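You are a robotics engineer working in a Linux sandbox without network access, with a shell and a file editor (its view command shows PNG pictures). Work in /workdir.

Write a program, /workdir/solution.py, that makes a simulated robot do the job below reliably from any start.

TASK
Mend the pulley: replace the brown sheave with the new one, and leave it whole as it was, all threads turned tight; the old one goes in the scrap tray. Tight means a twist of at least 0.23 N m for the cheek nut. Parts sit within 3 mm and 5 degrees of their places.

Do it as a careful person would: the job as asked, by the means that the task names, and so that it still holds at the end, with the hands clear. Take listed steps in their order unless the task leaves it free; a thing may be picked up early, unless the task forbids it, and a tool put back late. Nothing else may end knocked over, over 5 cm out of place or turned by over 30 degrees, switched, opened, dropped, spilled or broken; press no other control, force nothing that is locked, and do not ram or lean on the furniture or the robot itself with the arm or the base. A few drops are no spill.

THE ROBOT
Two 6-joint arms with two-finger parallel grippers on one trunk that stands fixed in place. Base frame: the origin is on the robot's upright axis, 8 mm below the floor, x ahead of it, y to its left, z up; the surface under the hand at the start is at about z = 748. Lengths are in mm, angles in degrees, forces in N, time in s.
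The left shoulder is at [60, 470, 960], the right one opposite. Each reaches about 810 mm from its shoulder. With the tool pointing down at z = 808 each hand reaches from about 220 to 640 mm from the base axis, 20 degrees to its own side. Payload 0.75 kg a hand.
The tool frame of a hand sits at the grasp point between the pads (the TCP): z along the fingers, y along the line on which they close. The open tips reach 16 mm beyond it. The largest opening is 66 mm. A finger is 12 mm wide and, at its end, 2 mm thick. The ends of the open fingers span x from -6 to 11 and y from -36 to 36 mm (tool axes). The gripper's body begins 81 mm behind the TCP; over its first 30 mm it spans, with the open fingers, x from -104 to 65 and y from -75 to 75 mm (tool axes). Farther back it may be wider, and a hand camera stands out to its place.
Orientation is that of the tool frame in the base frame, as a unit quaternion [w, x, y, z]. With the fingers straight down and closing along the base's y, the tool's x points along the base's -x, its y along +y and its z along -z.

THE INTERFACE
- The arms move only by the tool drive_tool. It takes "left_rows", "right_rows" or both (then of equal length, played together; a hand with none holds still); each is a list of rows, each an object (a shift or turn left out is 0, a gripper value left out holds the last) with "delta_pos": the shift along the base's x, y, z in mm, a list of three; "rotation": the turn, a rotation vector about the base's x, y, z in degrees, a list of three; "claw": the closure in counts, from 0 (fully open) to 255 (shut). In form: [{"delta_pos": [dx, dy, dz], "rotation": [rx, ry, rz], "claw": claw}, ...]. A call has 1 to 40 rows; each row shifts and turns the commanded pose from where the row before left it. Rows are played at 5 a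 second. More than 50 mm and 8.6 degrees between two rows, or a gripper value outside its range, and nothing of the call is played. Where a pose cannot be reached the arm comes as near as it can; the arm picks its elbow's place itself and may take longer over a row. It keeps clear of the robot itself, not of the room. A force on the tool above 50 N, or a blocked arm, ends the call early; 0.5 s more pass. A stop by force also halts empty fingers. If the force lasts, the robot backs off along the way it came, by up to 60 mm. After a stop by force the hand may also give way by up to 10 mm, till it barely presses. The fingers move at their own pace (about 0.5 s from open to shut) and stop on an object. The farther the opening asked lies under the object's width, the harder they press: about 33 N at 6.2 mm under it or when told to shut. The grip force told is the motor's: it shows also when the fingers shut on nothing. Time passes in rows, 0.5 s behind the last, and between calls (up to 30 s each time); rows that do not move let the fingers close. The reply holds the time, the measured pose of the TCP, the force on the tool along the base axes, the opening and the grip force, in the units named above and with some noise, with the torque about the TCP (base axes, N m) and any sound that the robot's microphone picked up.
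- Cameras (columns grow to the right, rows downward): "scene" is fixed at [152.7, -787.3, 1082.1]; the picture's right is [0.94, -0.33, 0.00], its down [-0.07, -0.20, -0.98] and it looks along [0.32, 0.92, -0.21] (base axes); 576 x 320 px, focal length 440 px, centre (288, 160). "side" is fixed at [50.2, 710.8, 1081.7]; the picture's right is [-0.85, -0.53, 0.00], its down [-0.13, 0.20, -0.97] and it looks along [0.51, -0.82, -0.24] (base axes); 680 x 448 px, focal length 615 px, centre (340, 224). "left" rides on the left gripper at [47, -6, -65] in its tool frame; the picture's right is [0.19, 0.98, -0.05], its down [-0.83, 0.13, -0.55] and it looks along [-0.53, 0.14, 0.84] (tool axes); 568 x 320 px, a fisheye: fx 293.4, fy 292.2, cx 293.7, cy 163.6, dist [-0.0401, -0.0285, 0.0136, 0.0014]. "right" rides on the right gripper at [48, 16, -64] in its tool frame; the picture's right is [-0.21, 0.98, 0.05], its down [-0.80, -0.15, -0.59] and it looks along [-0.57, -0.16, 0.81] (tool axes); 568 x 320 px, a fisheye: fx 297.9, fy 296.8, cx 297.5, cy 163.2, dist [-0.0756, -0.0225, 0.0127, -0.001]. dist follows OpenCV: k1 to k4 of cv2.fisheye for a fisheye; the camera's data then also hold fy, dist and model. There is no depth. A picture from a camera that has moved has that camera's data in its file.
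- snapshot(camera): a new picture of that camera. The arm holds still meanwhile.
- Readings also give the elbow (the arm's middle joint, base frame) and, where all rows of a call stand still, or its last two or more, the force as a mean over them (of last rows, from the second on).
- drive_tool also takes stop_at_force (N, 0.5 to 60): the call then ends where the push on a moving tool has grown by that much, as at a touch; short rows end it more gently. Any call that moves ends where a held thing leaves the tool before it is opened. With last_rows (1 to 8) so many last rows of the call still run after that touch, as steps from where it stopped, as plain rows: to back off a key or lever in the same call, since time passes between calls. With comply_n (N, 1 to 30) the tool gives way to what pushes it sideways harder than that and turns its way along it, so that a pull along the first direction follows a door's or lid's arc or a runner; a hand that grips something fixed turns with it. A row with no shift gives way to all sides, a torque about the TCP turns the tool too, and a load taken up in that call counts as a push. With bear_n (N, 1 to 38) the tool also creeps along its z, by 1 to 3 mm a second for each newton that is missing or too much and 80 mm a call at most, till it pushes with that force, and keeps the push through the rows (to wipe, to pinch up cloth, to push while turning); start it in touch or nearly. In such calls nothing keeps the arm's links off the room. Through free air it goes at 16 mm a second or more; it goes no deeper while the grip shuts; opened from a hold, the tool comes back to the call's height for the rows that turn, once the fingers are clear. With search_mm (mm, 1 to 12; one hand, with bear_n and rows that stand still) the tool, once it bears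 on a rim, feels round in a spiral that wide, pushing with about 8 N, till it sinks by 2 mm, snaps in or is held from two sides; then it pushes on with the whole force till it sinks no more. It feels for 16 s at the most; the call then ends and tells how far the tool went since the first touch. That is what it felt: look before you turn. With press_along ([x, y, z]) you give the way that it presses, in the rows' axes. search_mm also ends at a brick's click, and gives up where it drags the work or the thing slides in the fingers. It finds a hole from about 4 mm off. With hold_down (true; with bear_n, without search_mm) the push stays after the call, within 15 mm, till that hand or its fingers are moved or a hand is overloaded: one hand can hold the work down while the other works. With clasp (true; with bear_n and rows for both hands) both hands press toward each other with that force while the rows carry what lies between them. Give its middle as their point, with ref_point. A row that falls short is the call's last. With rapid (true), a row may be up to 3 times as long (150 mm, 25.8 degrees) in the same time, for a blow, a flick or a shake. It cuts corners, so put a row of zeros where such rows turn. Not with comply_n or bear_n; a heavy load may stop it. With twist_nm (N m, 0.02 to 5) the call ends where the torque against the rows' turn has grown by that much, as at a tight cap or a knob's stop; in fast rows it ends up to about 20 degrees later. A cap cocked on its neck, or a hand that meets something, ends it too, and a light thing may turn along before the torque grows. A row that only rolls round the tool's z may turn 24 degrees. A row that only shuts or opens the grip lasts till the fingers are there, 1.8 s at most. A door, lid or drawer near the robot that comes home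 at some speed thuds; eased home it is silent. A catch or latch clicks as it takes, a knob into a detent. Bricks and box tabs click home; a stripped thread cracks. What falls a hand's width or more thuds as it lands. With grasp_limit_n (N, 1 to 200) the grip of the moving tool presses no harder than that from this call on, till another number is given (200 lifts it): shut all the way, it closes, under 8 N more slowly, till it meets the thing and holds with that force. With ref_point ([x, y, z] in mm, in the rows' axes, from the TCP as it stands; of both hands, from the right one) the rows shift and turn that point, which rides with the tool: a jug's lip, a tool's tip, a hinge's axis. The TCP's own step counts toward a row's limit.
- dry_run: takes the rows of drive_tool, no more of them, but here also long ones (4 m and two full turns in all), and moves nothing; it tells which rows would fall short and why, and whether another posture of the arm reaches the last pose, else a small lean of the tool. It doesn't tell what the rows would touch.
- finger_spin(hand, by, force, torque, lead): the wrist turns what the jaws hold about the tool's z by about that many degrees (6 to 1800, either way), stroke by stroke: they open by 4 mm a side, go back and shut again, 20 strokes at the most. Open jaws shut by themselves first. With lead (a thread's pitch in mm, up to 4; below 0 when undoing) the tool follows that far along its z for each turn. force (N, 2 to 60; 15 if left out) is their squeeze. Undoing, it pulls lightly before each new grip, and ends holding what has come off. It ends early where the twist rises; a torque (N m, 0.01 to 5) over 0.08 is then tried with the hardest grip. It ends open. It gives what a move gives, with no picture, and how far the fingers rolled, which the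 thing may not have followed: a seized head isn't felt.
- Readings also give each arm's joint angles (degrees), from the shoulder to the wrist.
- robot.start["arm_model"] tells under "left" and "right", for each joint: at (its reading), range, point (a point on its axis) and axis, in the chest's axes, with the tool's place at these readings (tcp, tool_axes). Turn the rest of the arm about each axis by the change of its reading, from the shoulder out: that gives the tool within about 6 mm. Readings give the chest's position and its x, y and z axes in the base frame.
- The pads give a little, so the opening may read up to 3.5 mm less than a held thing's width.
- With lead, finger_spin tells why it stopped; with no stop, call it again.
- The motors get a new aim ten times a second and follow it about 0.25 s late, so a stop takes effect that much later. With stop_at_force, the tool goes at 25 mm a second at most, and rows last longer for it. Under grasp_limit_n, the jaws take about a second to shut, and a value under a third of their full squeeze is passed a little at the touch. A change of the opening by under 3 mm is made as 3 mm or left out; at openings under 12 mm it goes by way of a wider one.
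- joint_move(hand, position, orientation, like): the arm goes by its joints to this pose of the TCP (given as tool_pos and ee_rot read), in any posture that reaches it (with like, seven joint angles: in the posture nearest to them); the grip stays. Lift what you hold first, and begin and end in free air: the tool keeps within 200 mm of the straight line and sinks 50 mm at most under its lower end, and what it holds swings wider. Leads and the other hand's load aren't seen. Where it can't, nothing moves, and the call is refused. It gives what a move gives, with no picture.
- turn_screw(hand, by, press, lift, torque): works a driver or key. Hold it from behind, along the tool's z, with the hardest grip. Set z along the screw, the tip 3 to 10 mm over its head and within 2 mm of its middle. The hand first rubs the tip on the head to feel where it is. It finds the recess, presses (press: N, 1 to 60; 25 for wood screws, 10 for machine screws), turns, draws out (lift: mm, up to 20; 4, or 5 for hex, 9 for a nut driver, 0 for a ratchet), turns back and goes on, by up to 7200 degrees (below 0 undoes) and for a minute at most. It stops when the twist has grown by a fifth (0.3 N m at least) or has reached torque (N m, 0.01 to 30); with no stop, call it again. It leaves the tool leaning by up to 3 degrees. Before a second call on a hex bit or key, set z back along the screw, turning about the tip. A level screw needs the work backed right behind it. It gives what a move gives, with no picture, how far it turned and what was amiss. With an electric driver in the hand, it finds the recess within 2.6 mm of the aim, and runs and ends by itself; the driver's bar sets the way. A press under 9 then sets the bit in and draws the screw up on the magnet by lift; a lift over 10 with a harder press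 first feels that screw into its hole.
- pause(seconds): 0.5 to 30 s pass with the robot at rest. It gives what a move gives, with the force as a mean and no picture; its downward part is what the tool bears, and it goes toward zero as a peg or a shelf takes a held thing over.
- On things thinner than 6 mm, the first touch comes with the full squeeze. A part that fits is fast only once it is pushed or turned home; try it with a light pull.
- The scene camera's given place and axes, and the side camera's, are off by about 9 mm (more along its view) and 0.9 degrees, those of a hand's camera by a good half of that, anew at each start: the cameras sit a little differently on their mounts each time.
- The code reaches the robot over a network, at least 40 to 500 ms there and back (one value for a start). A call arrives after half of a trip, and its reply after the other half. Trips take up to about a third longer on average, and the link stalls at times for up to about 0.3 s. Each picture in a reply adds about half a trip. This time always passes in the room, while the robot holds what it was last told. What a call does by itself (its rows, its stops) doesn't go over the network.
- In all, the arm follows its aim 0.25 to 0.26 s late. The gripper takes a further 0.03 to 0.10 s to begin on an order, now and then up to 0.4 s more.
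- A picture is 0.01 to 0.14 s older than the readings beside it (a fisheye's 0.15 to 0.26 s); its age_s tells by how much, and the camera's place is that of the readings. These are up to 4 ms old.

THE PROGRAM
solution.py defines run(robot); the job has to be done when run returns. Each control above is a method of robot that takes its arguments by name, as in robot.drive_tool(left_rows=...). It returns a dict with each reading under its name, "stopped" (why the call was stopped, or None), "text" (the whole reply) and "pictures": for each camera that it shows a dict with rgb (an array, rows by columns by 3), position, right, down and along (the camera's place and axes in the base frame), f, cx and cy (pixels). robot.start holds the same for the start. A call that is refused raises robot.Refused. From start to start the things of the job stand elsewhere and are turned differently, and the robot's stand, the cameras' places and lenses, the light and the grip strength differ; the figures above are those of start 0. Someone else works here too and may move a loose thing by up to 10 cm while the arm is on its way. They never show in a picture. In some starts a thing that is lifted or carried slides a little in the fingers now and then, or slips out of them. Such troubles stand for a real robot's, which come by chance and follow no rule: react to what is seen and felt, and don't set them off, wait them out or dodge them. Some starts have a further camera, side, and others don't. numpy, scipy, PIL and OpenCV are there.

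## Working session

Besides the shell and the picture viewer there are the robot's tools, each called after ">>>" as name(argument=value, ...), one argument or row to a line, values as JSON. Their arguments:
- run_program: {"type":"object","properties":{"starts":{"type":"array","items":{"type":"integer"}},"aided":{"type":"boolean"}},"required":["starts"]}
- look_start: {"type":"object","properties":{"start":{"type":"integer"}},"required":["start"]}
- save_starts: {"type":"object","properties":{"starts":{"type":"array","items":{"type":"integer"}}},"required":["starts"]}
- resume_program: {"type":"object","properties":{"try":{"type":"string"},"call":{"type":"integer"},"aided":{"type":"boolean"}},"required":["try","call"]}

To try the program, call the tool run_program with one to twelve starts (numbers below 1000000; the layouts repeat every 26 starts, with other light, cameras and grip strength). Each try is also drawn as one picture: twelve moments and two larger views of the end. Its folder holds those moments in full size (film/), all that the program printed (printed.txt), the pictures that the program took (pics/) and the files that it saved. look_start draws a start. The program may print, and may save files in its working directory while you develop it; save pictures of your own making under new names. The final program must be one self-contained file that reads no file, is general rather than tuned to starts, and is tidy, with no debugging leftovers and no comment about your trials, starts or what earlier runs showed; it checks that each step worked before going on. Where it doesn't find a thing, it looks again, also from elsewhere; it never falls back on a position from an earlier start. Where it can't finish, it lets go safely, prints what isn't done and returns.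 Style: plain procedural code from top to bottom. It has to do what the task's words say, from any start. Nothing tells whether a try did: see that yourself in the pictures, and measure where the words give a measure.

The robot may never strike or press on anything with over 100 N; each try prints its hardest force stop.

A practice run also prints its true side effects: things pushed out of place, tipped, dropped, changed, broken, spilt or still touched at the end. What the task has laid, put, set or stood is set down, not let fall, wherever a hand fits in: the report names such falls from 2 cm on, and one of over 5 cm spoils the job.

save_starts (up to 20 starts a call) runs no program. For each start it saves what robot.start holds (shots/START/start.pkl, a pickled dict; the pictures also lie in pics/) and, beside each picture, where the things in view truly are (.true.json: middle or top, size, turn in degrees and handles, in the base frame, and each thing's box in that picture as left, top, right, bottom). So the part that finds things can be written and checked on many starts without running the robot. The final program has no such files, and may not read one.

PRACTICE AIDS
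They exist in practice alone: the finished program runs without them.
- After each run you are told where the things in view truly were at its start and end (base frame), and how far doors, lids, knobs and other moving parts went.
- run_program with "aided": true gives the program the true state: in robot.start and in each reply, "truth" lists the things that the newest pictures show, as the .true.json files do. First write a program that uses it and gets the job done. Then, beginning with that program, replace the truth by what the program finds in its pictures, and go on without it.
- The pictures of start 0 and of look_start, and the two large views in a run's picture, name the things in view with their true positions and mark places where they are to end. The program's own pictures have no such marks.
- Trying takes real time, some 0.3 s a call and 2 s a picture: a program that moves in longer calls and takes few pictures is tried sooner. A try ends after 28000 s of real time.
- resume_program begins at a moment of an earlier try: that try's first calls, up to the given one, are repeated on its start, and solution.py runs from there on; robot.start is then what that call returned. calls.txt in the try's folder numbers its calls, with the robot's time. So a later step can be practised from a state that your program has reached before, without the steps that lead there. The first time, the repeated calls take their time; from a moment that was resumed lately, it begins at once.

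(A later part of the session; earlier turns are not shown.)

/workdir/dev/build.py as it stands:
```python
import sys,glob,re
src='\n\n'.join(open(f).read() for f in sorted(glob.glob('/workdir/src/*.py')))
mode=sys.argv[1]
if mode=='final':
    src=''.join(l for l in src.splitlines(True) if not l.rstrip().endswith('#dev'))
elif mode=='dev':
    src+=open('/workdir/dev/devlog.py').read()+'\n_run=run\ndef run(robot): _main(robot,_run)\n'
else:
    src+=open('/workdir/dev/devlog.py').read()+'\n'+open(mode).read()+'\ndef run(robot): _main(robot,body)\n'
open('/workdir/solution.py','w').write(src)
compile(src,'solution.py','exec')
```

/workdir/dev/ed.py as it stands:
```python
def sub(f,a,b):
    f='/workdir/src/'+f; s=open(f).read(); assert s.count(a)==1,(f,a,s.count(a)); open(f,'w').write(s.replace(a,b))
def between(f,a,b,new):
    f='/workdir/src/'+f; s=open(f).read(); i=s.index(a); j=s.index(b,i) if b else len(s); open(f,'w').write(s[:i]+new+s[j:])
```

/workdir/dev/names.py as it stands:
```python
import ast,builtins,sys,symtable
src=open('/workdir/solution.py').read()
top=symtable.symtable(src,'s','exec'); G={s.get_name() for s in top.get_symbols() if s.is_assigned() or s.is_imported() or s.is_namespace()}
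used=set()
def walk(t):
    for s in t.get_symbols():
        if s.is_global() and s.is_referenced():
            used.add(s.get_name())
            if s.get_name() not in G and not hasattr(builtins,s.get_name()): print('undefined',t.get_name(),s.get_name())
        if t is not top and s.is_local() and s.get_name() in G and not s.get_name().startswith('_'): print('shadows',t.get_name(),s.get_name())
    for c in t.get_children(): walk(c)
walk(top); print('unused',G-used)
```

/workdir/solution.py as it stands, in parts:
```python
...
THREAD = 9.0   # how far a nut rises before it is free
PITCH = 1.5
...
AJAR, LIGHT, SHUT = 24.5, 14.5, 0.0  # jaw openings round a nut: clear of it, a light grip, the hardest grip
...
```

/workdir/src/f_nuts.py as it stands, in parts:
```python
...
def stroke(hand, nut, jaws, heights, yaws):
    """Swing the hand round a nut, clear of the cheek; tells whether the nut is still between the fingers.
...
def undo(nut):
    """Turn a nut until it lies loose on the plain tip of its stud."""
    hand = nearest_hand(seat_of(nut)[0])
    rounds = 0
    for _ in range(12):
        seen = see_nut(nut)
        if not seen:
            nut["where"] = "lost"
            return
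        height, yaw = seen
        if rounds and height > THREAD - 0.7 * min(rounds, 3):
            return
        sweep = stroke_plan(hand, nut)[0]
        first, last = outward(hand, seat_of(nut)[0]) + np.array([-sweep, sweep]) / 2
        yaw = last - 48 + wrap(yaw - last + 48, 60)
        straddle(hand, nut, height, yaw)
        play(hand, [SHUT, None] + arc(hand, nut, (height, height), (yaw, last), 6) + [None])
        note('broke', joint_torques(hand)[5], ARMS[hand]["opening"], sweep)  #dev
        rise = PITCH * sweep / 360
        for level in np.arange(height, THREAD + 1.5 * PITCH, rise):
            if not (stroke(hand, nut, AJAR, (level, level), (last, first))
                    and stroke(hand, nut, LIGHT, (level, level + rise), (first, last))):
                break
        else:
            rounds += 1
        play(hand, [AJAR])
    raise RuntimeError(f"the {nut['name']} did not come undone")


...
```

View /workdir/view/a.png

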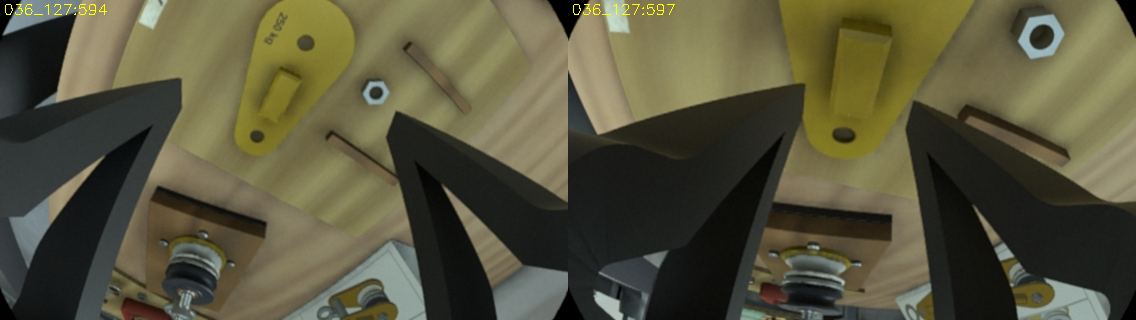

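```bash
cd /workdir && cat > /tmp/e5.py <<'EOF'
import sys; sys.path.insert(0,'dev')
from ed import *
sub('f_nuts.py','''        for level in np.arange(height, THREAD + 1.5 * PITCH, rise):
            if not (stroke(hand, nut, AJAR, (level, level), (last, first))
                    and stroke(hand, nut, LIGHT, (level, level + rise), (first, last))):
                break
        else:
            rounds += 1
''','''        for height in np.arange(height, THREAD + 1.5 * PITCH, rise):
            if not (stroke(hand, nut, AJAR, (height, height), (last, first))
                    and stroke(hand, nut, LIGHT, (height, height + rise), (first, last))):
                break
        rounds += height > THREAD + 0.5 * PITCH
''')
EOF
python3 /tmp/e5.py && python3 dev/build.py final && python3 dev/names.py | grep -v shadows; grep -nE 'note\(|mark\(|tell\(|_free|_back|_fwd|#dev|truth|open\(|pickle' solution.py; wc -l solution.py; awk 'length>125' solution.py | wc -l; grep -n '#' solution.py | cut -c1-170 | head -50; cp solution.py dev/final_v3.py; rm -rf dev/src_bak13; cp -r src dev/src_bak13
```

```text
unused {'run'}
1554 solution.py
1
10:PLAY = np.array([0.1, 1.0, 0.42, 0.08, 0.2, 0.06])    # how far a joint trails its aim, degrees
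11:GIVE = np.array([0.3, 0.39, 0.23, 0.4, 0.4, 1.0])     # degrees for each N m
12:FINE = np.array([0.03, 0.04, 0.05, 0.08, 0.08, 0.3])  # joint errors that are left alone
14:REACH = 570.0  # from shoulder to wrist; farther out the elbow is too straight to work well
15:RANGE = 640.0  # from the shoulder's upright to the farthest thing that a leaning hand can take
16:BENCH = 748.0  # rough height of the bench, until it is measured
17:SPAN = 80.0    # from the sheaves' post to the eye's post
18:THREAD = 9.0   # how far a nut rises before it is free
20:TIGHT = 0.23   # N m that a nut must have taken
21:AJAR, LIGHT, SHUT = 24.5, 14.5, 0.0  # jaw openings round a nut: clear of it, a light grip, the hardest grip
23:# A finger in the tool frame, y counted from half the opening: slices (z, x range, y range) and sharp edges.
27:# Distance, swing about the upright, tilt and jaw opening of the views that calibrate an arm.
37:W = {}      # what is known about the robot and the work
72:# ---------------------------------------------------------------- the arms
294:# ---------------------------------------------------------------- the hand cameras
375:# ---------------------------------------------------------------- outlines and their fit
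553:# An outline has its origin in the part's top face; the pulley's is that of its upper cheek, on the sheaves' post.
560:# A part counts as seen from a match of "least" on. Feet are circles (x, radius) that cover it.
561:# The fingertips go deeper by depth than the grip point, at any yaw that is a multiple of the period.
575:# The lifting eye swivels round its post; its outline is the middle line of its round bar.
577:# The jig, posts, studs and lifting eye as blocks: middle of the top, half sizes, corner radius, height.
582:BOARD = 9.0  # thickness of the parts boards
585:# ---------------------------------------------------------------- calibration
722:# ---------------------------------------------------------------- finding the parts
1036:# ---------------------------------------------------------------- taking and putting
1288:# ---------------------------------------------------------------- the nuts
1450:# ---------------------------------------------------------------- the lifting eye
1501:# ---------------------------------------------------------------- the job
```

>>> run_program(
  starts=[1024,1025,1026,1027,1028,1029,1030,1031,1032,1033,1034,1035],
)

```text
start 1024: the program ran to its end; ended at 1451 s after 745 calls; force stops 0; side effects: none; picture: runs/037_start1024/film.png
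truly, at the start (base frame, mm): new sheave middle [451.0, 364.0, 766.0], turned -160.0 degrees; divider disc middle [469.0, 94.0, 800.0], turned -104.0 degrees; black sheave middle [469.0, 94.0, 814.0], turned -104.0 degrees; lifting eye middle [443.0, -13.0, 800.0], turned -104.0 degrees; upper cheek middle [461.0, 62.0, 833.0], turned -104.0 degrees; cheek nut middle [469.0, 94.0, 835.0], turned -41.0 degrees; cheek nut middle [450.0, 16.0, 835.0], turned -97.0 degrees; brown sheave middle [469.0, 94.0, 786.0], turned -104.0 degrees; pulley scrap top [483.0, -258.0, 760.0], turned -95.0 degrees; pulley parts board middle [525.0, 315.0, 756.0], turned -95.0 degrees; green work t-shirt middle [500.0, 591.0, 789.0], its own corners (two of the hem, then the upper outer ends) [[368.0, 643.0, 749.0], [502.0, 609.0, 749.0], [410.0, 520.0, 750.0], [436.0, 674.0, 748.0]], the middle of its top edge [639.0, 572.0, 757.0], 13% lying open; pulley frame middle [461.0, 62.0, 806.0], turned -104.0 degrees; pulley spanner middle [373.0, -229.0, 769.0], turned -99.0 degrees; pulley jig middle [457.0, 46.0, 762.0], turned -104.0 degrees; pulley parts board middle [442.0, -240.0, 757.0], turned -99.0 degrees; scrap tray middle [483.0, -258.0, 771.0], turned -95.0 degrees
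truly, at the end (base frame, mm): new sheave middle [470.0, 95.0, 786.0], turned 175.0 degrees; divider disc middle [470.0, 95.0, 800.0], turned -106.0 degrees; black sheave middle [470.0, 95.0, 814.0], turned -149.0 degrees; lifting eye middle [441.0, -11.0, 800.0], turned -107.0 degrees; upper cheek middle [461.0, 63.0, 833.0], turned -105.0 degrees; cheek nut middle [470.0, 94.0, 833.0], turned -144.0 degrees; cheek nut middle [449.0, 17.0, 833.0], turned 82.0 degrees; brown sheave middle [483.0, -257.0, 770.0], turned -158.0 degrees; pulley scrap top [482.0, -258.0, 760.0], turned -95.0 degrees; pulley spanner middle [373.0, -229.0, 769.0], turned -99.0 degrees; pulley parts board middle [442.0, -240.0, 757.0], turned -99.0 degrees; scrap tray middle [482.0, -258.0, 771.0], turned -95.0 degrees; pulley parts board middle [525.0, 315.0, 756.0], turned -95.0 degrees; green work t-shirt middle [500.0, 591.0, 789.0], its own corners (two of the hem, then the upper outer ends) [[368.0, 643.0, 749.0], [502.0, 609.0, 749.0], [410.0, 520.0, 750.0], [436.0, 674.0, 748.0]], the middle of its top edge [639.0, 572.0, 757.0], 13% lying open; pulley frame middle [462.0, 63.0, 806.0], turned -105.0 degrees; pulley jig middle [457.0, 46.0, 762.0], turned -104.0 degrees
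The nut over the sheaves is tight at 0.47 N m.
The nut by the eye is tight at 0.42 N m.
The pulley is mended.

start 1025: the program ran to its end; ended at 1093 s after 664 calls; force stops 0; side effects: none; picture: runs/037_start1025/film.png
truly, at the start (base frame, mm): new sheave middle [302.0, 214.0, 762.0], turned -134.0 degrees; divider disc middle [430.0, 148.0, 796.0], turned -88.0 degrees; black sheave middle [430.0, 148.0, 810.0], turned -88.0 degrees; lifting eye middle [434.0, 38.0, 796.0], turned -88.0 degrees; upper cheek middle [431.0, 115.0, 828.0], turned -88.0 degrees; cheek nut middle [430.0, 148.0, 830.0], turned -143.0 degrees; cheek nut middle [433.0, 68.0, 832.0], turned 168.0 degrees; brown sheave middle [430.0, 148.0, 782.0], turned -88.0 degrees; pulley scrap top [474.0, -199.0, 756.0], turned 170.0 degrees; pulley parts board middle [397.0, 359.0, 751.0], turned -79.0 degrees; pulley spanner middle [367.0, -218.0, 765.0], turned -85.0 degrees; pulley frame middle [431.0, 115.0, 802.0], turned -88.0 degrees; scrap tray middle [474.0, -199.0, 767.0], turned 170.0 degrees; pulley parts board middle [437.0, -212.0, 752.0], turned -85.0 degrees; pulley jig middle [432.0, 98.0, 757.0], turned -88.0 degrees; green work t-shirt middle [387.0, 627.0, 784.0], its own corners (two of the hem, then the upper outer ends) [[249.0, 659.0, 745.0], [386.0, 645.0, 744.0], [308.0, 543.0, 746.0], [312.0, 699.0, 744.0]], the middle of its top edge [527.0, 629.0, 752.0], 13% lying open
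truly, at the end (base frame, mm): new sheave middle [431.0, 148.0, 782.0], turned -127.0 degrees; divider disc middle [431.0, 149.0, 796.0], turned -84.0 degrees; black sheave middle [430.0, 149.0, 810.0], turned -82.0 degrees; lifting eye middle [433.0, 39.0, 796.0], turned -88.0 degrees; upper cheek middle [432.0, 116.0, 828.0], turned -89.0 degrees; cheek nut middle [431.0, 149.0, 829.0], turned 159.0 degrees; cheek nut middle [432.0, 69.0, 829.0], turned -149.0 degrees; brown sheave middle [474.0, -198.0, 766.0], turned -120.0 degrees; pulley scrap top [474.0, -198.0, 756.0], turned 170.0 degrees; pulley spanner middle [367.0, -218.0, 765.0], turned -85.0 degrees; pulley parts board middle [437.0, -212.0, 752.0], turned -85.0 degrees; pulley parts board middle [397.0, 359.0, 751.0], turned -79.0 degrees; scrap tray middle [474.0, -198.0, 767.0], turned 170.0 degrees; green work t-shirt middle [387.0, 627.0, 784.0], its own corners (two of the hem, then the upper outer ends) [[249.0, 659.0, 745.0], [386.0, 645.0, 744.0], [308.0, 543.0, 746.0], [312.0, 699.0, 744.0]], the middle of its top edge [527.0, 629.0, 752.0], 13% lying open; pulley frame middle [431.0, 116.0, 802.0], turned -89.0 degrees; pulley jig middle [432.0, 98.0, 757.0], turned -88.0 degrees
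The nut over the sheaves is tight at 0.49 N m.
The nut by the eye is tight at 0.44 N m.
The pulley is mended.

start 1026: the program ran to its end; ended at 1374 s after 753 calls; force stops 0; side effects: none; picture: runs/037_start1026/film.png
truly, at the start (base frame, mm): new sheave middle [353.0, 234.0, 758.0], turned 61.0 degrees; divider disc middle [478.0, 118.0, 792.0], turned -87.0 degrees; black sheave middle [478.0, 118.0, 806.0], turned -87.0 degrees; lifting eye middle [484.0, 8.0, 792.0], turned -87.0 degrees; upper cheek middle [480.0, 85.0, 825.0], turned -87.0 degrees; cheek nut middle [478.0, 118.0, 828.0], turned 176.0 degrees; cheek nut middle [482.0, 38.0, 825.0], turned -87.0 degrees; brown sheave middle [478.0, 118.0, 778.0], turned -87.0 degrees; pulley scrap top [523.0, -184.0, 752.0], turned 20.0 degrees; pulley spanner middle [418.0, -213.0, 761.0], turned -80.0 degrees; pulley frame middle [480.0, 85.0, 798.0], turned -87.0 degrees; pulley parts board middle [487.0, -201.0, 749.0], turned -80.0 degrees; pulley parts board middle [475.0, 338.0, 748.0], turned -83.0 degrees; scrap tray middle [523.0, -184.0, 763.0], turned 20.0 degrees; pulley jig middle [480.0, 68.0, 754.0], turned -87.0 degrees
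truly, at the end (base frame, mm): new sheave middle [479.0, 119.0, 778.0], turned 60.0 degrees; divider disc middle [479.0, 119.0, 792.0], turned -84.0 degrees; black sheave middle [479.0, 119.0, 806.0], turned -78.0 degrees; lifting eye middle [481.0, 9.0, 792.0], turned -89.0 degrees; upper cheek middle [480.0, 87.0, 825.0], turned -89.0 degrees; cheek nut middle [479.0, 119.0, 825.0], turned -139.0 degrees; cheek nut middle [481.0, 39.0, 825.0], turned -147.0 degrees; brown sheave middle [523.0, -185.0, 762.0], turned -80.0 degrees; pulley scrap top [523.0, -184.0, 752.0], turned 20.0 degrees; pulley spanner middle [418.0, -213.0, 761.0], turned -80.0 degrees; pulley parts board middle [487.0, -201.0, 749.0], turned -80.0 degrees; pulley parts board middle [476.0, 339.0, 748.0], turned -83.0 degrees; green work t-shirt middle [452.0, 597.0, 780.0], its own corners (two of the hem, then the upper outer ends) [[314.0, 634.0, 741.0], [451.0, 615.0, 740.0], [369.0, 516.0, 742.0], [379.0, 672.0, 740.0]], the middle of its top edge [592.0, 594.0, 748.0], 13% lying open; scrap tray middle [523.0, -184.0, 763.0], turned 20.0 degrees; pulley frame middle [480.0, 86.0, 798.0], turned -88.0 degrees; pulley jig middle [480.0, 69.0, 754.0], turned -87.0 degrees
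The nut over the sheaves is tight at 0.50 N m.
The nut by the eye is tight at 0.48 N m.
The pulley is mended.

start 1027: the program ran to its end; ended at 1545 s after 822 calls; force stops 0; side effects: none; picture: runs/037_start1027/film.png
truly, at the start (base frame, mm): new sheave middle [330.0, 248.0, 752.0], turned 120.0 degrees; divider disc middle [466.0, 31.0, 786.0], turned -91.0 degrees; black sheave middle [466.0, 31.0, 800.0], turned -91.0 degrees; lifting eye middle [465.0, -79.0, 786.0], turned -91.0 degrees; upper cheek middle [466.0, -2.0, 818.0], turned -91.0 degrees; cheek nut middle [466.0, 31.0, 819.0], turned -91.0 degrees; cheek nut middle [465.0, -49.0, 821.0], turned -164.0 degrees; brown sheave middle [466.0, 31.0, 772.0], turned -91.0 degrees; pulley scrap top [475.0, -284.0, 746.0], turned -45.0 degrees; pulley spanner middle [354.0, -274.0, 755.0], turned -91.0 degrees; pulley frame middle [466.0, -2.0, 792.0], turned -91.0 degrees; pulley parts board middle [424.0, -276.0, 742.0], turned -91.0 degrees; pulley jig middle [466.0, -19.0, 747.0], turned -91.0 degrees; pulley parts board middle [448.0, 253.0, 741.0], turned -90.0 degrees; scrap tray middle [475.0, -284.0, 757.0], turned -45.0 degrees
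truly, at the end (base frame, mm): new sheave middle [468.0, 31.0, 772.0], turned 109.0 degrees; divider disc middle [468.0, 31.0, 786.0], turned -101.0 degrees; black sheave middle [468.0, 31.0, 800.0], turned -98.0 degrees; lifting eye middle [465.0, -78.0, 786.0], turned -91.0 degrees; upper cheek middle [467.0, -1.0, 818.0], turned -91.0 degrees; cheek nut middle [468.0, 32.0, 819.0], turned -152.0 degrees; cheek nut middle [465.0, -48.0, 819.0], turned 7.0 degrees; brown sheave middle [474.0, -283.0, 756.0], turned -147.0 degrees; pulley scrap top [475.0, -284.0, 746.0], turned -45.0 degrees; pulley spanner middle [354.0, -274.0, 755.0], turned -91.0 degrees; pulley parts board middle [424.0, -276.0, 742.0], turned -91.0 degrees; scrap tray middle [475.0, -284.0, 757.0], turned -45.0 degrees; pulley parts board middle [449.0, 253.0, 741.0], turned -90.0 degrees; green work t-shirt middle [464.0, 549.0, 774.0], its own corners (two of the hem, then the upper outer ends) [[330.0, 595.0, 734.0], [465.0, 567.0, 734.0], [377.0, 474.0, 735.0], [397.0, 629.0, 734.0]], the middle of its top edge [604.0, 537.0, 742.0], 13% lying open; pulley frame middle [467.0, -1.0, 792.0], turned -92.0 degrees; pulley jig middle [466.0, -18.0, 747.0], turned -91.0 degrees
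The upper cheek is not where it should be; searching for it.
The nut over the sheaves is tight at 0.45 N m.
The nut by the eye is tight at 0.49 N m.
The pulley is mended.

start 1028: the program ran to its end; ended at 1384 s after 762 calls; force stops 0; side effects: none; picture: runs/037_start1028/film.png
truly, at the start (base frame, mm): new sheave middle [485.0, 263.0, 755.0], turned 177.0 degrees; divider disc middle [446.0, 110.0, 789.0], turned -94.0 degrees; black sheave middle [446.0, 110.0, 803.0], turned -94.0 degrees; lifting eye middle [439.0, 1.0, 789.0], turned -94.0 degrees; upper cheek middle [444.0, 78.0, 821.0], turned -94.0 degrees; cheek nut middle [446.0, 110.0, 823.0], turned 115.0 degrees; cheek nut middle [441.0, 30.0, 822.0], turned -94.0 degrees; brown sheave middle [446.0, 110.0, 775.0], turned -94.0 degrees; pulley scrap top [517.0, -196.0, 749.0], turned -38.0 degrees; pulley frame middle [444.0, 78.0, 795.0], turned -94.0 degrees; pulley spanner middle [399.0, -201.0, 758.0], turned -92.0 degrees; pulley jig middle [443.0, 61.0, 750.0], turned -94.0 degrees; pulley parts board middle [469.0, -204.0, 745.0], turned -92.0 degrees; scrap tray middle [517.0, -196.0, 760.0], turned -38.0 degrees; pulley parts board middle [454.0, 355.0, 744.0], turned -90.0 degrees
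truly, at the end (base frame, mm): new sheave middle [447.0, 109.0, 775.0], turned 162.0 degrees; divider disc middle [448.0, 109.0, 789.0], turned -90.0 degrees; black sheave middle [448.0, 109.0, 803.0], turned -92.0 degrees; lifting eye middle [440.0, 0.0, 789.0], turned -93.0 degrees; upper cheek middle [445.0, 77.0, 821.0], turned -95.0 degrees; cheek nut middle [448.0, 109.0, 822.0], turned -89.0 degrees; cheek nut middle [441.0, 30.0, 822.0], turned -147.0 degrees; brown sheave middle [516.0, -195.0, 759.0], turned -134.0 degrees; pulley scrap top [517.0, -195.0, 749.0], turned -38.0 degrees; pulley spanner middle [399.0, -201.0, 758.0], turned -92.0 degrees; pulley parts board middle [454.0, 355.0, 744.0], turned -90.0 degrees; pulley parts board middle [469.0, -204.0, 745.0], turned -92.0 degrees; scrap tray middle [517.0, -195.0, 760.0], turned -38.0 degrees; green work t-shirt middle [427.0, 612.0, 777.0], its own corners (two of the hem, then the upper outer ends) [[289.0, 650.0, 738.0], [426.0, 631.0, 737.0], [344.0, 532.0, 739.0], [354.0, 688.0, 737.0]], the middle of its top edge [567.0, 610.0, 745.0], 13% lying open; pulley frame middle [445.0, 77.0, 795.0], turned -95.0 degrees; pulley jig middle [444.0, 60.0, 750.0], turned -94.0 degrees
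The nut over the sheaves is tight at 0.50 N m.
The nut by the eye is tight at 0.52 N m.
The pulley is mended.

start 1029: the program ran to its end; ended at 1260 s after 744 calls; force stops 0; side effects: none; picture: runs/037_start1029/film.png
truly, at the start (base frame, mm): new sheave middle [397.0, 236.0, 756.0], turned -38.0 degrees; divider disc middle [450.0, 49.0, 790.0], turned -93.0 degrees; black sheave middle [450.0, 49.0, 804.0], turned -93.0 degrees; lifting eye middle [445.0, -60.0, 790.0], turned -93.0 degrees; upper cheek middle [448.0, 17.0, 823.0], turned -93.0 degrees; cheek nut middle [450.0, 49.0, 823.0], turned -93.0 degrees; cheek nut middle [446.0, -31.0, 825.0], turned -10.0 degrees; brown sheave middle [450.0, 49.0, 776.0], turned -93.0 degrees; pulley scrap top [452.0, -280.0, 750.0], turned 39.0 degrees; pulley spanner middle [342.0, -260.0, 759.0], turned -90.0 degrees; pulley parts board middle [412.0, -260.0, 747.0], turned -90.0 degrees; pulley frame middle [448.0, 17.0, 796.0], turned -93.0 degrees; scrap tray middle [452.0, -280.0, 761.0], turned 39.0 degrees; pulley jig middle [448.0, 0.0, 752.0], turned -93.0 degrees; pulley parts board middle [436.0, 303.0, 746.0], turned -91.0 degrees
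truly, at the end (base frame, mm): new sheave middle [451.0, 50.0, 776.0], turned -40.0 degrees; divider disc middle [451.0, 50.0, 790.0], turned -94.0 degrees; black sheave middle [451.0, 50.0, 804.0], turned -94.0 degrees; lifting eye middle [444.0, -59.0, 790.0], turned -93.0 degrees; upper cheek middle [449.0, 18.0, 823.0], turned -94.0 degrees; cheek nut middle [451.0, 51.0, 823.0], turned 77.0 degrees; cheek nut middle [446.0, -29.0, 823.0], turned 108.0 degrees; brown sheave middle [456.0, -277.0, 760.0], turned -172.0 degrees; pulley scrap top [452.0, -280.0, 750.0], turned 39.0 degrees; pulley spanner middle [342.0, -260.0, 759.0], turned -90.0 degrees; pulley parts board middle [412.0, -260.0, 747.0], turned -90.0 degrees; scrap tray middle [452.0, -280.0, 761.0], turned 39.0 degrees; pulley parts board middle [437.0, 303.0, 746.0], turned -91.0 degrees; green work t-shirt middle [458.0, 572.0, 778.0], its own corners (two of the hem, then the upper outer ends) [[325.0, 621.0, 739.0], [460.0, 590.0, 738.0], [370.0, 499.0, 740.0], [392.0, 653.0, 738.0]], the middle of its top edge [598.0, 557.0, 746.0], 13% lying open; pulley frame middle [449.0, 18.0, 796.0], turned -94.0 degrees; pulley jig middle [448.0, 0.0, 752.0], turned -93.0 degrees
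The nut over the sheaves is tight at 0.52 N m.
The nut by the eye is tight at 0.60 N m.
The pulley is mended.

start 1030: the program ran to its end; ended at 1453 s after 891 calls; force stops 0; side effects: none; picture: runs/037_start1030/film.png
truly, at the start (base frame, mm): new sheave middle [336.0, 300.0, 754.0], turned 110.0 degrees; divider disc middle [482.0, 96.0, 788.0], turned -86.0 degrees; black sheave middle [482.0, 96.0, 802.0], turned -86.0 degrees; lifting eye middle [490.0, -13.0, 788.0], turned -86.0 degrees; upper cheek middle [484.0, 64.0, 820.0], turned -86.0 degrees; cheek nut middle [482.0, 96.0, 822.0], turned -94.0 degrees; cheek nut middle [488.0, 16.0, 821.0], turned -86.0 degrees; brown sheave middle [482.0, 96.0, 774.0], turned -86.0 degrees; pulley scrap top [529.0, -229.0, 748.0], turned -68.0 degrees; pulley spanner middle [424.0, -224.0, 757.0], turned -81.0 degrees; pulley frame middle [484.0, 64.0, 794.0], turned -86.0 degrees; pulley jig middle [486.0, 47.0, 749.0], turned -86.0 degrees; pulley parts board middle [494.0, -213.0, 744.0], turned -81.0 degrees; pulley parts board middle [433.0, 341.0, 743.0], turned -90.0 degrees; scrap tray middle [529.0, -229.0, 759.0], turned -68.0 degrees
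truly, at the end (base frame, mm): new sheave middle [483.0, 96.0, 774.0], turned 93.0 degrees; divider disc middle [484.0, 96.0, 788.0], turned -87.0 degrees; black sheave middle [484.0, 96.0, 802.0], turned -82.0 degrees; lifting eye middle [489.0, -13.0, 788.0], turned -88.0 degrees; upper cheek middle [485.0, 64.0, 820.0], turned -88.0 degrees; cheek nut middle [484.0, 96.0, 821.0], turned 33.0 degrees; cheek nut middle [488.0, 16.0, 821.0], turned 154.0 degrees; brown sheave middle [529.0, -229.0, 758.0], turned -137.0 degrees; pulley scrap top [529.0, -229.0, 748.0], turned -68.0 degrees; pulley spanner middle [424.0, -224.0, 757.0], turned -81.0 degrees; pulley parts board middle [433.0, 341.0, 743.0], turned -90.0 degrees; pulley parts board middle [494.0, -213.0, 744.0], turned -81.0 degrees; scrap tray middle [529.0, -229.0, 759.0], turned -68.0 degrees; green work t-shirt middle [435.0, 601.0, 776.0], its own corners (two of the hem, then the upper outer ends) [[296.0, 632.0, 737.0], [434.0, 619.0, 736.0], [356.0, 517.0, 738.0], [359.0, 673.0, 736.0]], the middle of its top edge [575.0, 604.0, 744.0], 13% lying open; pulley frame middle [485.0, 63.0, 794.0], turned -87.0 degrees; pulley jig middle [486.0, 47.0, 749.0], turned -86.0 degrees
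The nut over the sheaves is tight at 0.51 N m.
The nut by the eye is tight at 0.46 N m.
The pulley is mended.

start 1031: the program ran to its end; ended at 1396 s after 766 calls; force stops 0; side effects: none; picture: runs/037_start1031/film.png
truly, at the start (base frame, mm): new sheave middle [331.0, 116.0, 761.0], turned 87.0 degrees; divider disc middle [420.0, -10.0, 795.0], turned -93.0 degrees; black sheave middle [420.0, -10.0, 809.0], turned -93.0 degrees; lifting eye middle [415.0, -119.0, 795.0], turned -93.0 degrees; upper cheek middle [419.0, -42.0, 827.0], turned -93.0 degrees; cheek nut middle [420.0, -10.0, 829.0], turned 82.0 degrees; cheek nut middle [416.0, -90.0, 831.0], turned -164.0 degrees; brown sheave middle [420.0, -10.0, 781.0], turned -93.0 degrees; pulley scrap top [481.0, -342.0, 755.0], turned 147.0 degrees; pulley frame middle [419.0, -42.0, 801.0], turned -93.0 degrees; pulley parts board middle [438.0, 202.0, 750.0], turned -94.0 degrees; pulley jig middle [418.0, -59.0, 756.0], turned -93.0 degrees; pulley spanner middle [350.0, -345.0, 764.0], turned -90.0 degrees; pulley parts board middle [420.0, -344.0, 751.0], turned -90.0 degrees; scrap tray middle [481.0, -342.0, 766.0], turned 147.0 degrees; green work t-shirt middle [434.0, 482.0, 783.0], its own corners (two of the hem, then the upper outer ends) [[299.0, 528.0, 744.0], [434.0, 500.0, 743.0], [347.0, 407.0, 745.0], [366.0, 562.0, 743.0]], the middle of its top edge [573.0, 471.0, 751.0], 13% lying open
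truly, at the end (base frame, mm): new sheave middle [422.0, -10.0, 781.0], turned 82.0 degrees; divider disc middle [422.0, -10.0, 795.0], turned -86.0 degrees; black sheave middle [422.0, -10.0, 809.0], turned -99.0 degrees; lifting eye middle [415.0, -119.0, 795.0], turned -93.0 degrees; upper cheek middle [420.0, -42.0, 827.0], turned -94.0 degrees; cheek nut middle [422.0, -10.0, 828.0], turned 138.0 degrees; cheek nut middle [417.0, -90.0, 828.0], turned -114.0 degrees; brown sheave middle [479.0, -340.0, 765.0], turned -134.0 degrees; pulley scrap top [482.0, -338.0, 755.0], turned 146.0 degrees; pulley spanner middle [350.0, -344.0, 764.0], turned -90.0 degrees; pulley parts board middle [420.0, -343.0, 751.0], turned -90.0 degrees; pulley parts board middle [438.0, 202.0, 750.0], turned -94.0 degrees; scrap tray middle [482.0, -338.0, 766.0], turned 146.0 degrees; green work t-shirt middle [434.0, 482.0, 783.0], its own corners (two of the hem, then the upper outer ends) [[299.0, 528.0, 744.0], [434.0, 500.0, 743.0], [347.0, 407.0, 745.0], [366.0, 562.0, 743.0]], the middle of its top edge [573.0, 471.0, 751.0], 13% lying open; pulley frame middle [420.0, -43.0, 801.0], turned -94.0 degrees; pulley jig middle [418.0, -59.0, 756.0], turned -93.0 degrees
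The nut over the sheaves is tight at 0.42 N m.
The nut by the eye is tight at 0.44 N m.
The pulley is mended.

start 1032: the program ran to its end; ended at 1340 s after 779 calls; force stops 0; side effects: none; picture: runs/037_start1032/film.png
truly, at the start (base frame, mm): new sheave middle [494.0, 308.0, 752.0], turned 160.0 degrees; divider disc middle [503.0, 171.0, 786.0], turned -91.0 degrees; black sheave middle [503.0, 171.0, 800.0], turned -91.0 degrees; lifting eye middle [500.0, 62.0, 786.0], turned -91.0 degrees; upper cheek middle [502.0, 139.0, 819.0], turned -91.0 degrees; cheek nut middle [503.0, 171.0, 821.0], turned 24.0 degrees; cheek nut middle [501.0, 91.0, 822.0], turned -134.0 degrees; brown sheave middle [503.0, 171.0, 772.0], turned -91.0 degrees; pulley scrap top [571.0, -121.0, 746.0], turned 176.0 degrees; pulley spanner middle [463.0, -150.0, 755.0], turned -79.0 degrees; pulley frame middle [502.0, 139.0, 792.0], turned -91.0 degrees; pulley jig middle [502.0, 122.0, 748.0], turned -91.0 degrees; pulley parts board middle [532.0, -138.0, 743.0], turned -79.0 degrees; scrap tray middle [571.0, -121.0, 757.0], turned 176.0 degrees; pulley parts board middle [456.0, 399.0, 742.0], turned -85.0 degrees
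truly, at the end (base frame, mm): new sheave middle [504.0, 171.0, 772.0], turned 143.0 degrees; divider disc middle [504.0, 171.0, 786.0], turned -93.0 degrees; black sheave middle [504.0, 171.0, 800.0], turned -82.0 degrees; lifting eye middle [499.0, 62.0, 786.0], turned -92.0 degrees; upper cheek middle [503.0, 139.0, 819.0], turned -93.0 degrees; cheek nut middle [504.0, 171.0, 819.0], turned 47.0 degrees; cheek nut middle [501.0, 91.0, 819.0], turned -82.0 degrees; brown sheave middle [568.0, -122.0, 756.0], turned -122.0 degrees; pulley scrap top [571.0, -121.0, 746.0], turned 176.0 degrees; pulley spanner middle [463.0, -150.0, 755.0], turned -79.0 degrees; pulley parts board middle [456.0, 399.0, 742.0], turned -85.0 degrees; pulley parts board middle [532.0, -138.0, 743.0], turned -79.0 degrees; green work t-shirt middle [457.0, 679.0, 774.0], its own corners (two of the hem, then the upper outer ends) [[319.0, 713.0, 735.0], [456.0, 697.0, 734.0], [377.0, 596.0, 736.0], [383.0, 752.0, 734.0]], the middle of its top edge [597.0, 679.0, 742.0], 13% lying open; scrap tray middle [571.0, -121.0, 757.0], turned 176.0 degrees; pulley frame middle [503.0, 139.0, 792.0], turned -92.0 degrees
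The nut over the sheaves is tight at 0.57 N m.
The nut by the eye is tight at 0.48 N m.
The pulley is mended.

start 1033: the program ran to its end; ended at 1488 s after 756 calls; force stops 0; side effects: none; picture: runs/037_start1033/film.png
truly, at the start (base frame, mm): new sheave middle [468.0, 188.0, 755.0], turned 39.0 degrees; divider disc middle [416.0, -91.0, 789.0], turned -78.0 degrees; black sheave middle [416.0, -91.0, 803.0], turned -78.0 degrees; lifting eye middle [440.0, -198.0, 789.0], turned -78.0 degrees; upper cheek middle [423.0, -122.0, 821.0], turned -78.0 degrees; cheek nut middle [416.0, -91.0, 822.0], turned -78.0 degrees; cheek nut middle [434.0, -169.0, 822.0], turned 36.0 degrees; brown sheave middle [416.0, -91.0, 775.0], turned -78.0 degrees; pulley scrap top [448.0, -404.0, 749.0], turned 112.0 degrees; pulley frame middle [423.0, -122.0, 795.0], turned -78.0 degrees; pulley jig middle [427.0, -139.0, 750.0], turned -78.0 degrees; pulley parts board middle [491.0, 158.0, 744.0], turned -98.0 degrees; scrap tray middle [448.0, -404.0, 760.0], turned 112.0 degrees; pulley parts board middle [383.0, -414.0, 745.0], turned -96.0 degrees; pulley spanner middle [313.0, -407.0, 758.0], turned -96.0 degrees; leaflet middle [765.0, -201.0, 868.0], turned -80.0 degrees
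truly, at the end (base frame, mm): new sheave middle [418.0, -91.0, 775.0], turned -7.0 degrees; divider disc middle [418.0, -91.0, 789.0], turned -48.0 degrees; black sheave middle [418.0, -91.0, 803.0], turned -82.0 degrees; lifting eye middle [438.0, -198.0, 789.0], turned -80.0 degrees; upper cheek middle [424.0, -123.0, 821.0], turned -79.0 degrees; cheek nut middle [418.0, -91.0, 822.0], turned -79.0 degrees; cheek nut middle [433.0, -169.0, 822.0], turned -6.0 degrees; brown sheave middle [447.0, -404.0, 759.0], turned -107.0 degrees; pulley scrap top [448.0, -404.0, 749.0], turned 112.0 degrees; pulley spanner middle [313.0, -407.0, 758.0], turned -96.0 degrees; pulley parts board middle [383.0, -414.0, 745.0], turned -96.0 degrees; scrap tray middle [448.0, -404.0, 760.0], turned 112.0 degrees; pulley parts board middle [491.0, 158.0, 744.0], turned -98.0 degrees; green work t-shirt middle [494.0, 416.0, 777.0], its own corners (two of the hem, then the upper outer ends) [[364.0, 475.0, 737.0], [496.0, 434.0, 737.0], [399.0, 350.0, 738.0], [434.0, 502.0, 737.0]], the middle of its top edge [631.0, 390.0, 745.0], 13% lying open; pulley frame middle [424.0, -123.0, 795.0], turned -79.0 degrees; pulley jig middle [427.0, -139.0, 750.0], turned -78.0 degrees
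The nut over the sheaves is tight at 0.50 N m.
The nut by the eye is tight at 0.48 N m.
The pulley is mended.

start 1034: the program ran to its end; ended at 1148 s after 693 calls; force stops 0; side effects: none; picture: runs/037_start1034/film.png
truly, at the start (base frame, mm): new sheave middle [385.0, 102.0, 754.0], turned 96.0 degrees; divider disc middle [425.0, -69.0, 788.0], turned -85.0 degrees; black sheave middle [425.0, -69.0, 802.0], turned -85.0 degrees; lifting eye middle [435.0, -178.0, 788.0], turned -85.0 degrees; upper cheek middle [428.0, -101.0, 821.0], turned -85.0 degrees; cheek nut middle [425.0, -69.0, 821.0], turned -85.0 degrees; cheek nut middle [433.0, -148.0, 822.0], turned 28.0 degrees; brown sheave middle [425.0, -69.0, 774.0], turned -85.0 degrees; pulley scrap top [455.0, -430.0, 748.0], turned -144.0 degrees; pulley frame middle [428.0, -101.0, 794.0], turned -85.0 degrees; pulley jig middle [430.0, -118.0, 750.0], turned -85.0 degrees; pulley parts board middle [482.0, 144.0, 744.0], turned -97.0 degrees; pulley spanner middle [335.0, -410.0, 757.0], turned -90.0 degrees; pulley parts board middle [405.0, -410.0, 745.0], turned -90.0 degrees; scrap tray middle [455.0, -430.0, 759.0], turned -144.0 degrees; leaflet middle [729.0, -276.0, 868.0], turned -101.0 degrees
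truly, at the end (base frame, mm): new sheave middle [427.0, -69.0, 774.0], turned 67.0 degrees; divider disc middle [427.0, -69.0, 788.0], turned -89.0 degrees; black sheave middle [427.0, -69.0, 802.0], turned -90.0 degrees; lifting eye middle [434.0, -178.0, 788.0], turned -87.0 degrees; upper cheek middle [429.0, -101.0, 821.0], turned -87.0 degrees; cheek nut middle [427.0, -69.0, 821.0], turned -56.0 degrees; cheek nut middle [432.0, -149.0, 821.0], turned 123.0 degrees; brown sheave middle [458.0, -430.0, 758.0], turned -139.0 degrees; pulley scrap top [456.0, -430.0, 748.0], turned -144.0 degrees; pulley spanner middle [335.0, -410.0, 757.0], turned -90.0 degrees; pulley parts board middle [405.0, -410.0, 745.0], turned -90.0 degrees; scrap tray middle [456.0, -430.0, 759.0], turned -144.0 degrees; pulley parts board middle [482.0, 144.0, 744.0], turned -97.0 degrees; green work t-shirt middle [494.0, 420.0, 776.0], its own corners (two of the hem, then the upper outer ends) [[364.0, 478.0, 737.0], [497.0, 438.0, 737.0], [401.0, 353.0, 738.0], [433.0, 506.0, 736.0]], the middle of its top edge [632.0, 397.0, 744.0], 13% lying open; pulley frame middle [429.0, -101.0, 794.0], turned -86.0 degrees; pulley jig middle [430.0, -118.0, 750.0], turned -85.0 degrees
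The nut over the sheaves is tight at 0.46 N m.
The nut by the eye is tight at 0.33 N m.
The pulley is mended.

start 1035: the program ran to its end; ended at 1527 s after 762 calls; force stops 0; side effects: none; picture: runs/037_start1035/film.png
truly, at the start (base frame, mm): new sheave middle [451.0, 430.0, 765.0], turned 44.0 degrees; divider disc middle [460.0, 184.0, 799.0], turned -69.0 degrees; black sheave middle [460.0, 184.0, 813.0], turned -69.0 degrees; lifting eye middle [500.0, 82.0, 799.0], turned -69.0 degrees; upper cheek middle [472.0, 153.0, 832.0], turned -69.0 degrees; cheek nut middle [460.0, 184.0, 833.0], turned -113.0 degrees; cheek nut middle [489.0, 109.0, 832.0], turned -69.0 degrees; brown sheave middle [460.0, 184.0, 785.0], turned -69.0 degrees; pulley scrap top [522.0, -163.0, 759.0], turned 106.0 degrees; pulley parts board middle [476.0, 414.0, 755.0], turned -91.0 degrees; pulley spanner middle [429.0, -146.0, 768.0], turned -93.0 degrees; pulley frame middle [472.0, 153.0, 805.0], turned -69.0 degrees; pulley jig middle [478.0, 138.0, 761.0], turned -69.0 degrees; pulley parts board middle [499.0, -149.0, 756.0], turned -93.0 degrees; scrap tray middle [522.0, -163.0, 770.0], turned 106.0 degrees; green work t-shirt middle [428.0, 668.0, 787.0], its own corners (two of the hem, then the upper outer ends) [[290.0, 703.0, 748.0], [428.0, 687.0, 747.0], [348.0, 586.0, 749.0], [354.0, 742.0, 747.0]], the middle of its top edge [568.0, 669.0, 755.0], 13% lying open
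truly, at the end (base frame, mm): new sheave middle [461.0, 184.0, 785.0], turned -27.0 degrees; divider disc middle [461.0, 184.0, 799.0], turned -82.0 degrees; black sheave middle [461.0, 185.0, 813.0], turned -70.0 degrees; lifting eye middle [499.0, 81.0, 799.0], turned -71.0 degrees; upper cheek middle [473.0, 154.0, 832.0], turned -70.0 degrees; cheek nut middle [461.0, 184.0, 832.0], turned 143.0 degrees; cheek nut middle [489.0, 109.0, 832.0], turned 36.0 degrees; brown sheave middle [522.0, -162.0, 769.0], turned -112.0 degrees; pulley scrap top [523.0, -162.0, 759.0], turned 106.0 degrees; pulley spanner middle [429.0, -146.0, 768.0], turned -93.0 degrees; pulley parts board middle [478.0, 414.0, 755.0], turned -91.0 degrees; pulley parts board middle [499.0, -149.0, 756.0], turned -93.0 degrees; green work t-shirt middle [428.0, 668.0, 787.0], its own corners (two of the hem, then the upper outer ends) [[290.0, 703.0, 748.0], [428.0, 687.0, 747.0], [348.0, 586.0, 749.0], [354.0, 742.0, 747.0]], the middle of its top edge [568.0, 669.0, 755.0], 13% lying open; scrap tray middle [523.0, -162.0, 770.0], turned 106.0 degrees; pulley frame middle [472.0, 154.0, 805.0], turned -70.0 degrees; pulley jig middle [479.0, 137.0, 761.0], turned -69.0 degrees
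The nut by the eye is not where it should be; searching for it.
The new sheave is not where it should be; searching for it.
The nut over the sheaves is tight at 0.50 N m.
The nut by the eye is tight at 0.55 N m.
The pulley is mended.
```

```bash
cd /workdir && cmp solution.py dev/final_v3.py && echo "solution.py = final_v3"; ls runs/037_start1034/film | tail -4; python3 - <<'EOF'
import cv2,glob,numpy as np
im=cv2.imread('/workdir/runs/037_start1034/film.png'); print(im.shape)
ims=[]
for d in sorted(glob.glob('/workdir/runs/037_start*')):
    f=sorted(p for p in glob.glob(d+'/pics/*.png') if 'left' in p or 'right' in p)[-1]
    a=cv2.resize(cv2.imread(f),(426,240)); cv2.putText(a,d[-4:],(3,14),0,.5,(0,255,255),1); ims.append(a)
cv2.imwrite('/workdir/view/a.png',np.vstack([np.hstack(ims[i:i+3]) for i in range(0,12,3)]))
EOF
cat runs/037_start*/printed.txt | sed 's/at [0-9.]* N m/at X/' | sort | uniq -c
```

```text
solution.py = final_v3
08_681s.png
09_930s.png
10_1032s.png
11_1148s.png
(1000, 1280, 3)
      1 The new sheave is not where it should be; searching for it.
      1 The nut by the eye is not where it should be; searching for it.
     12 The nut by the eye is tight at X.
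     12 The nut over the sheaves is tight at X.
     12 The pulley is mended.
      1 The upper cheek is not where it should be; searching for it.
```

View /workdir/view/a.png

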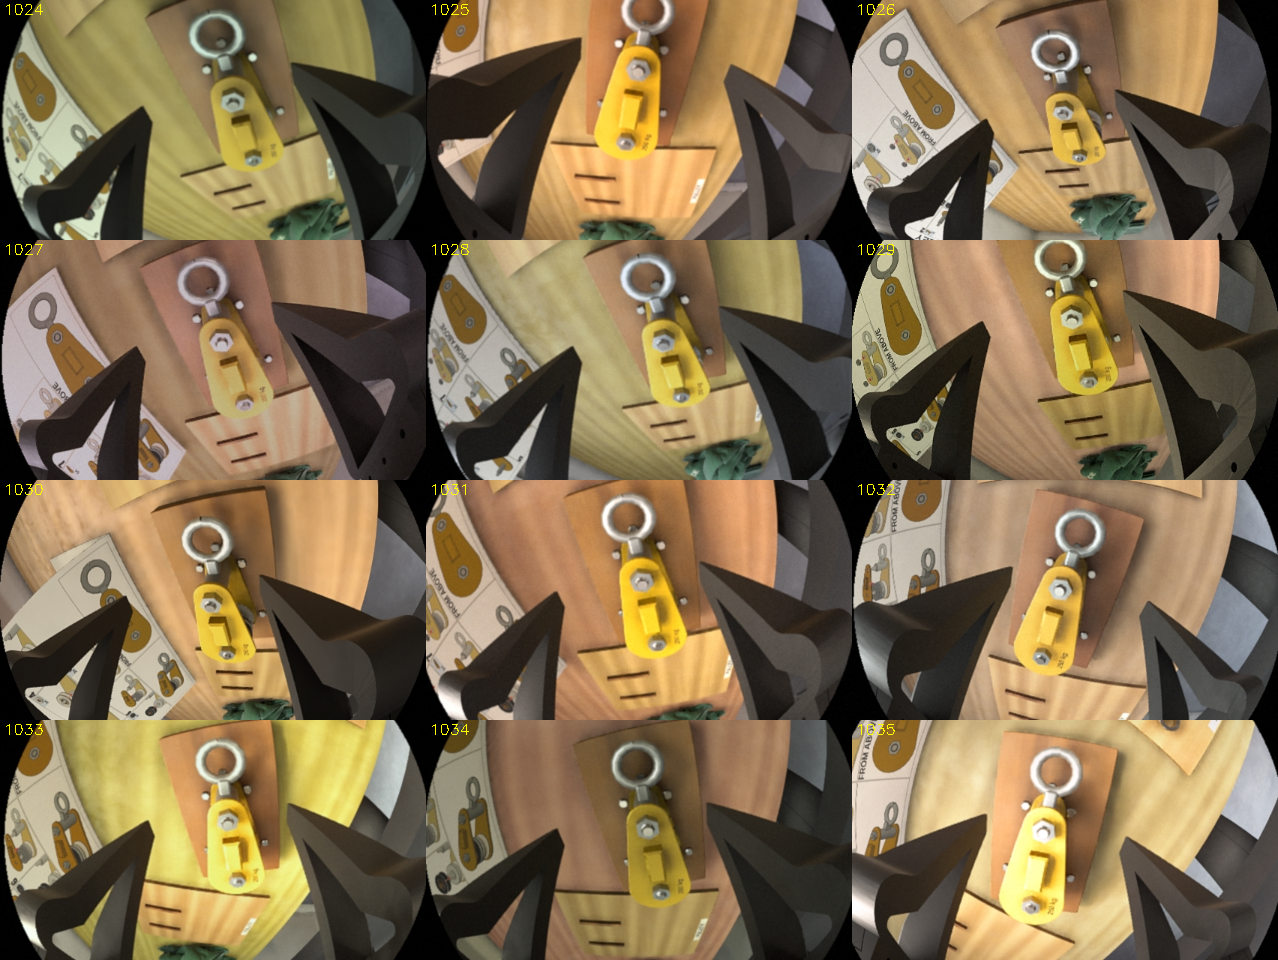

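View /workdir/runs/037_start1034/film.png

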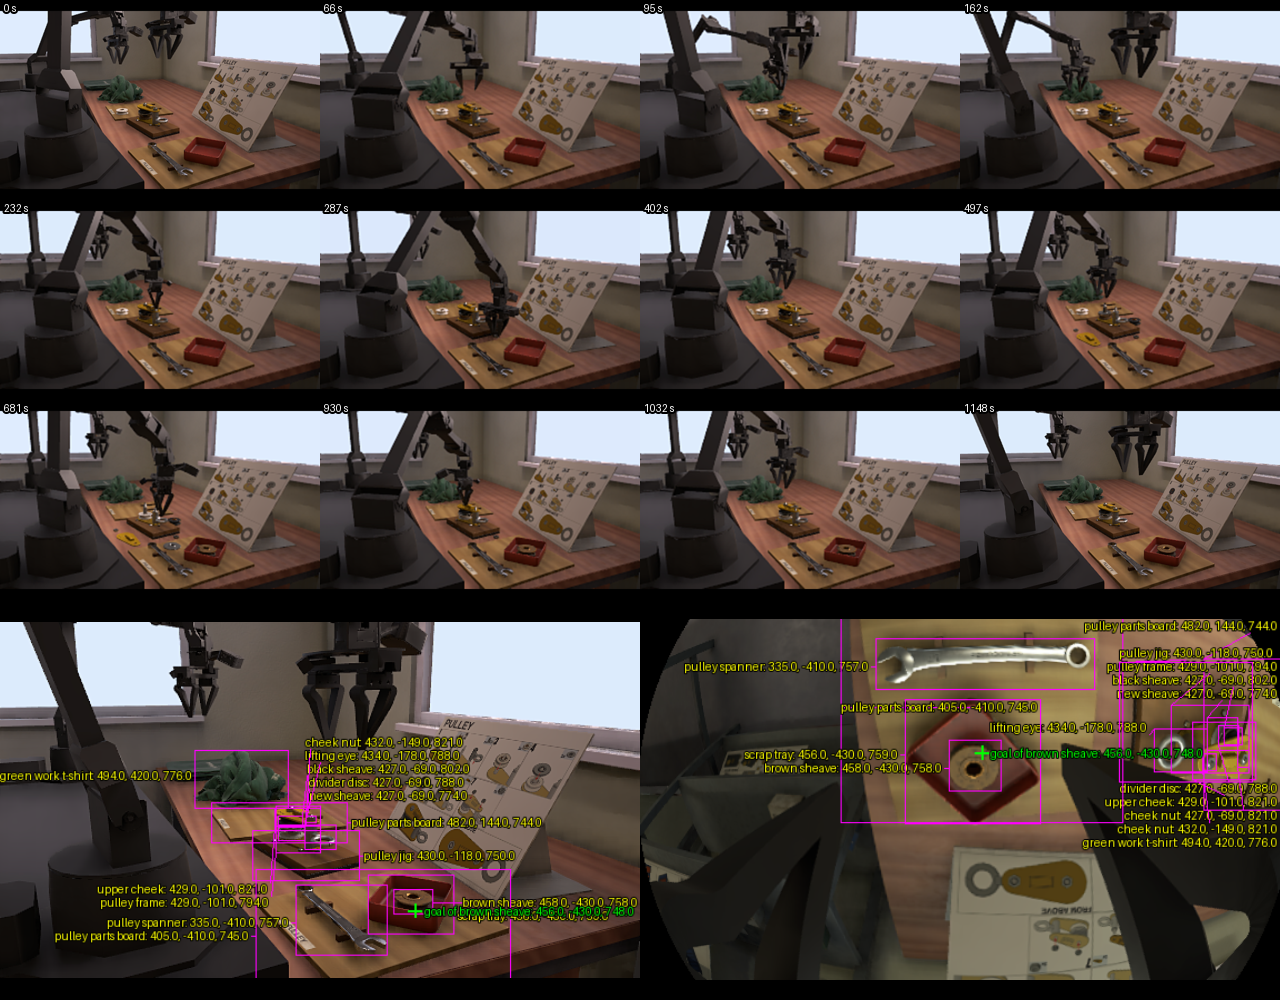

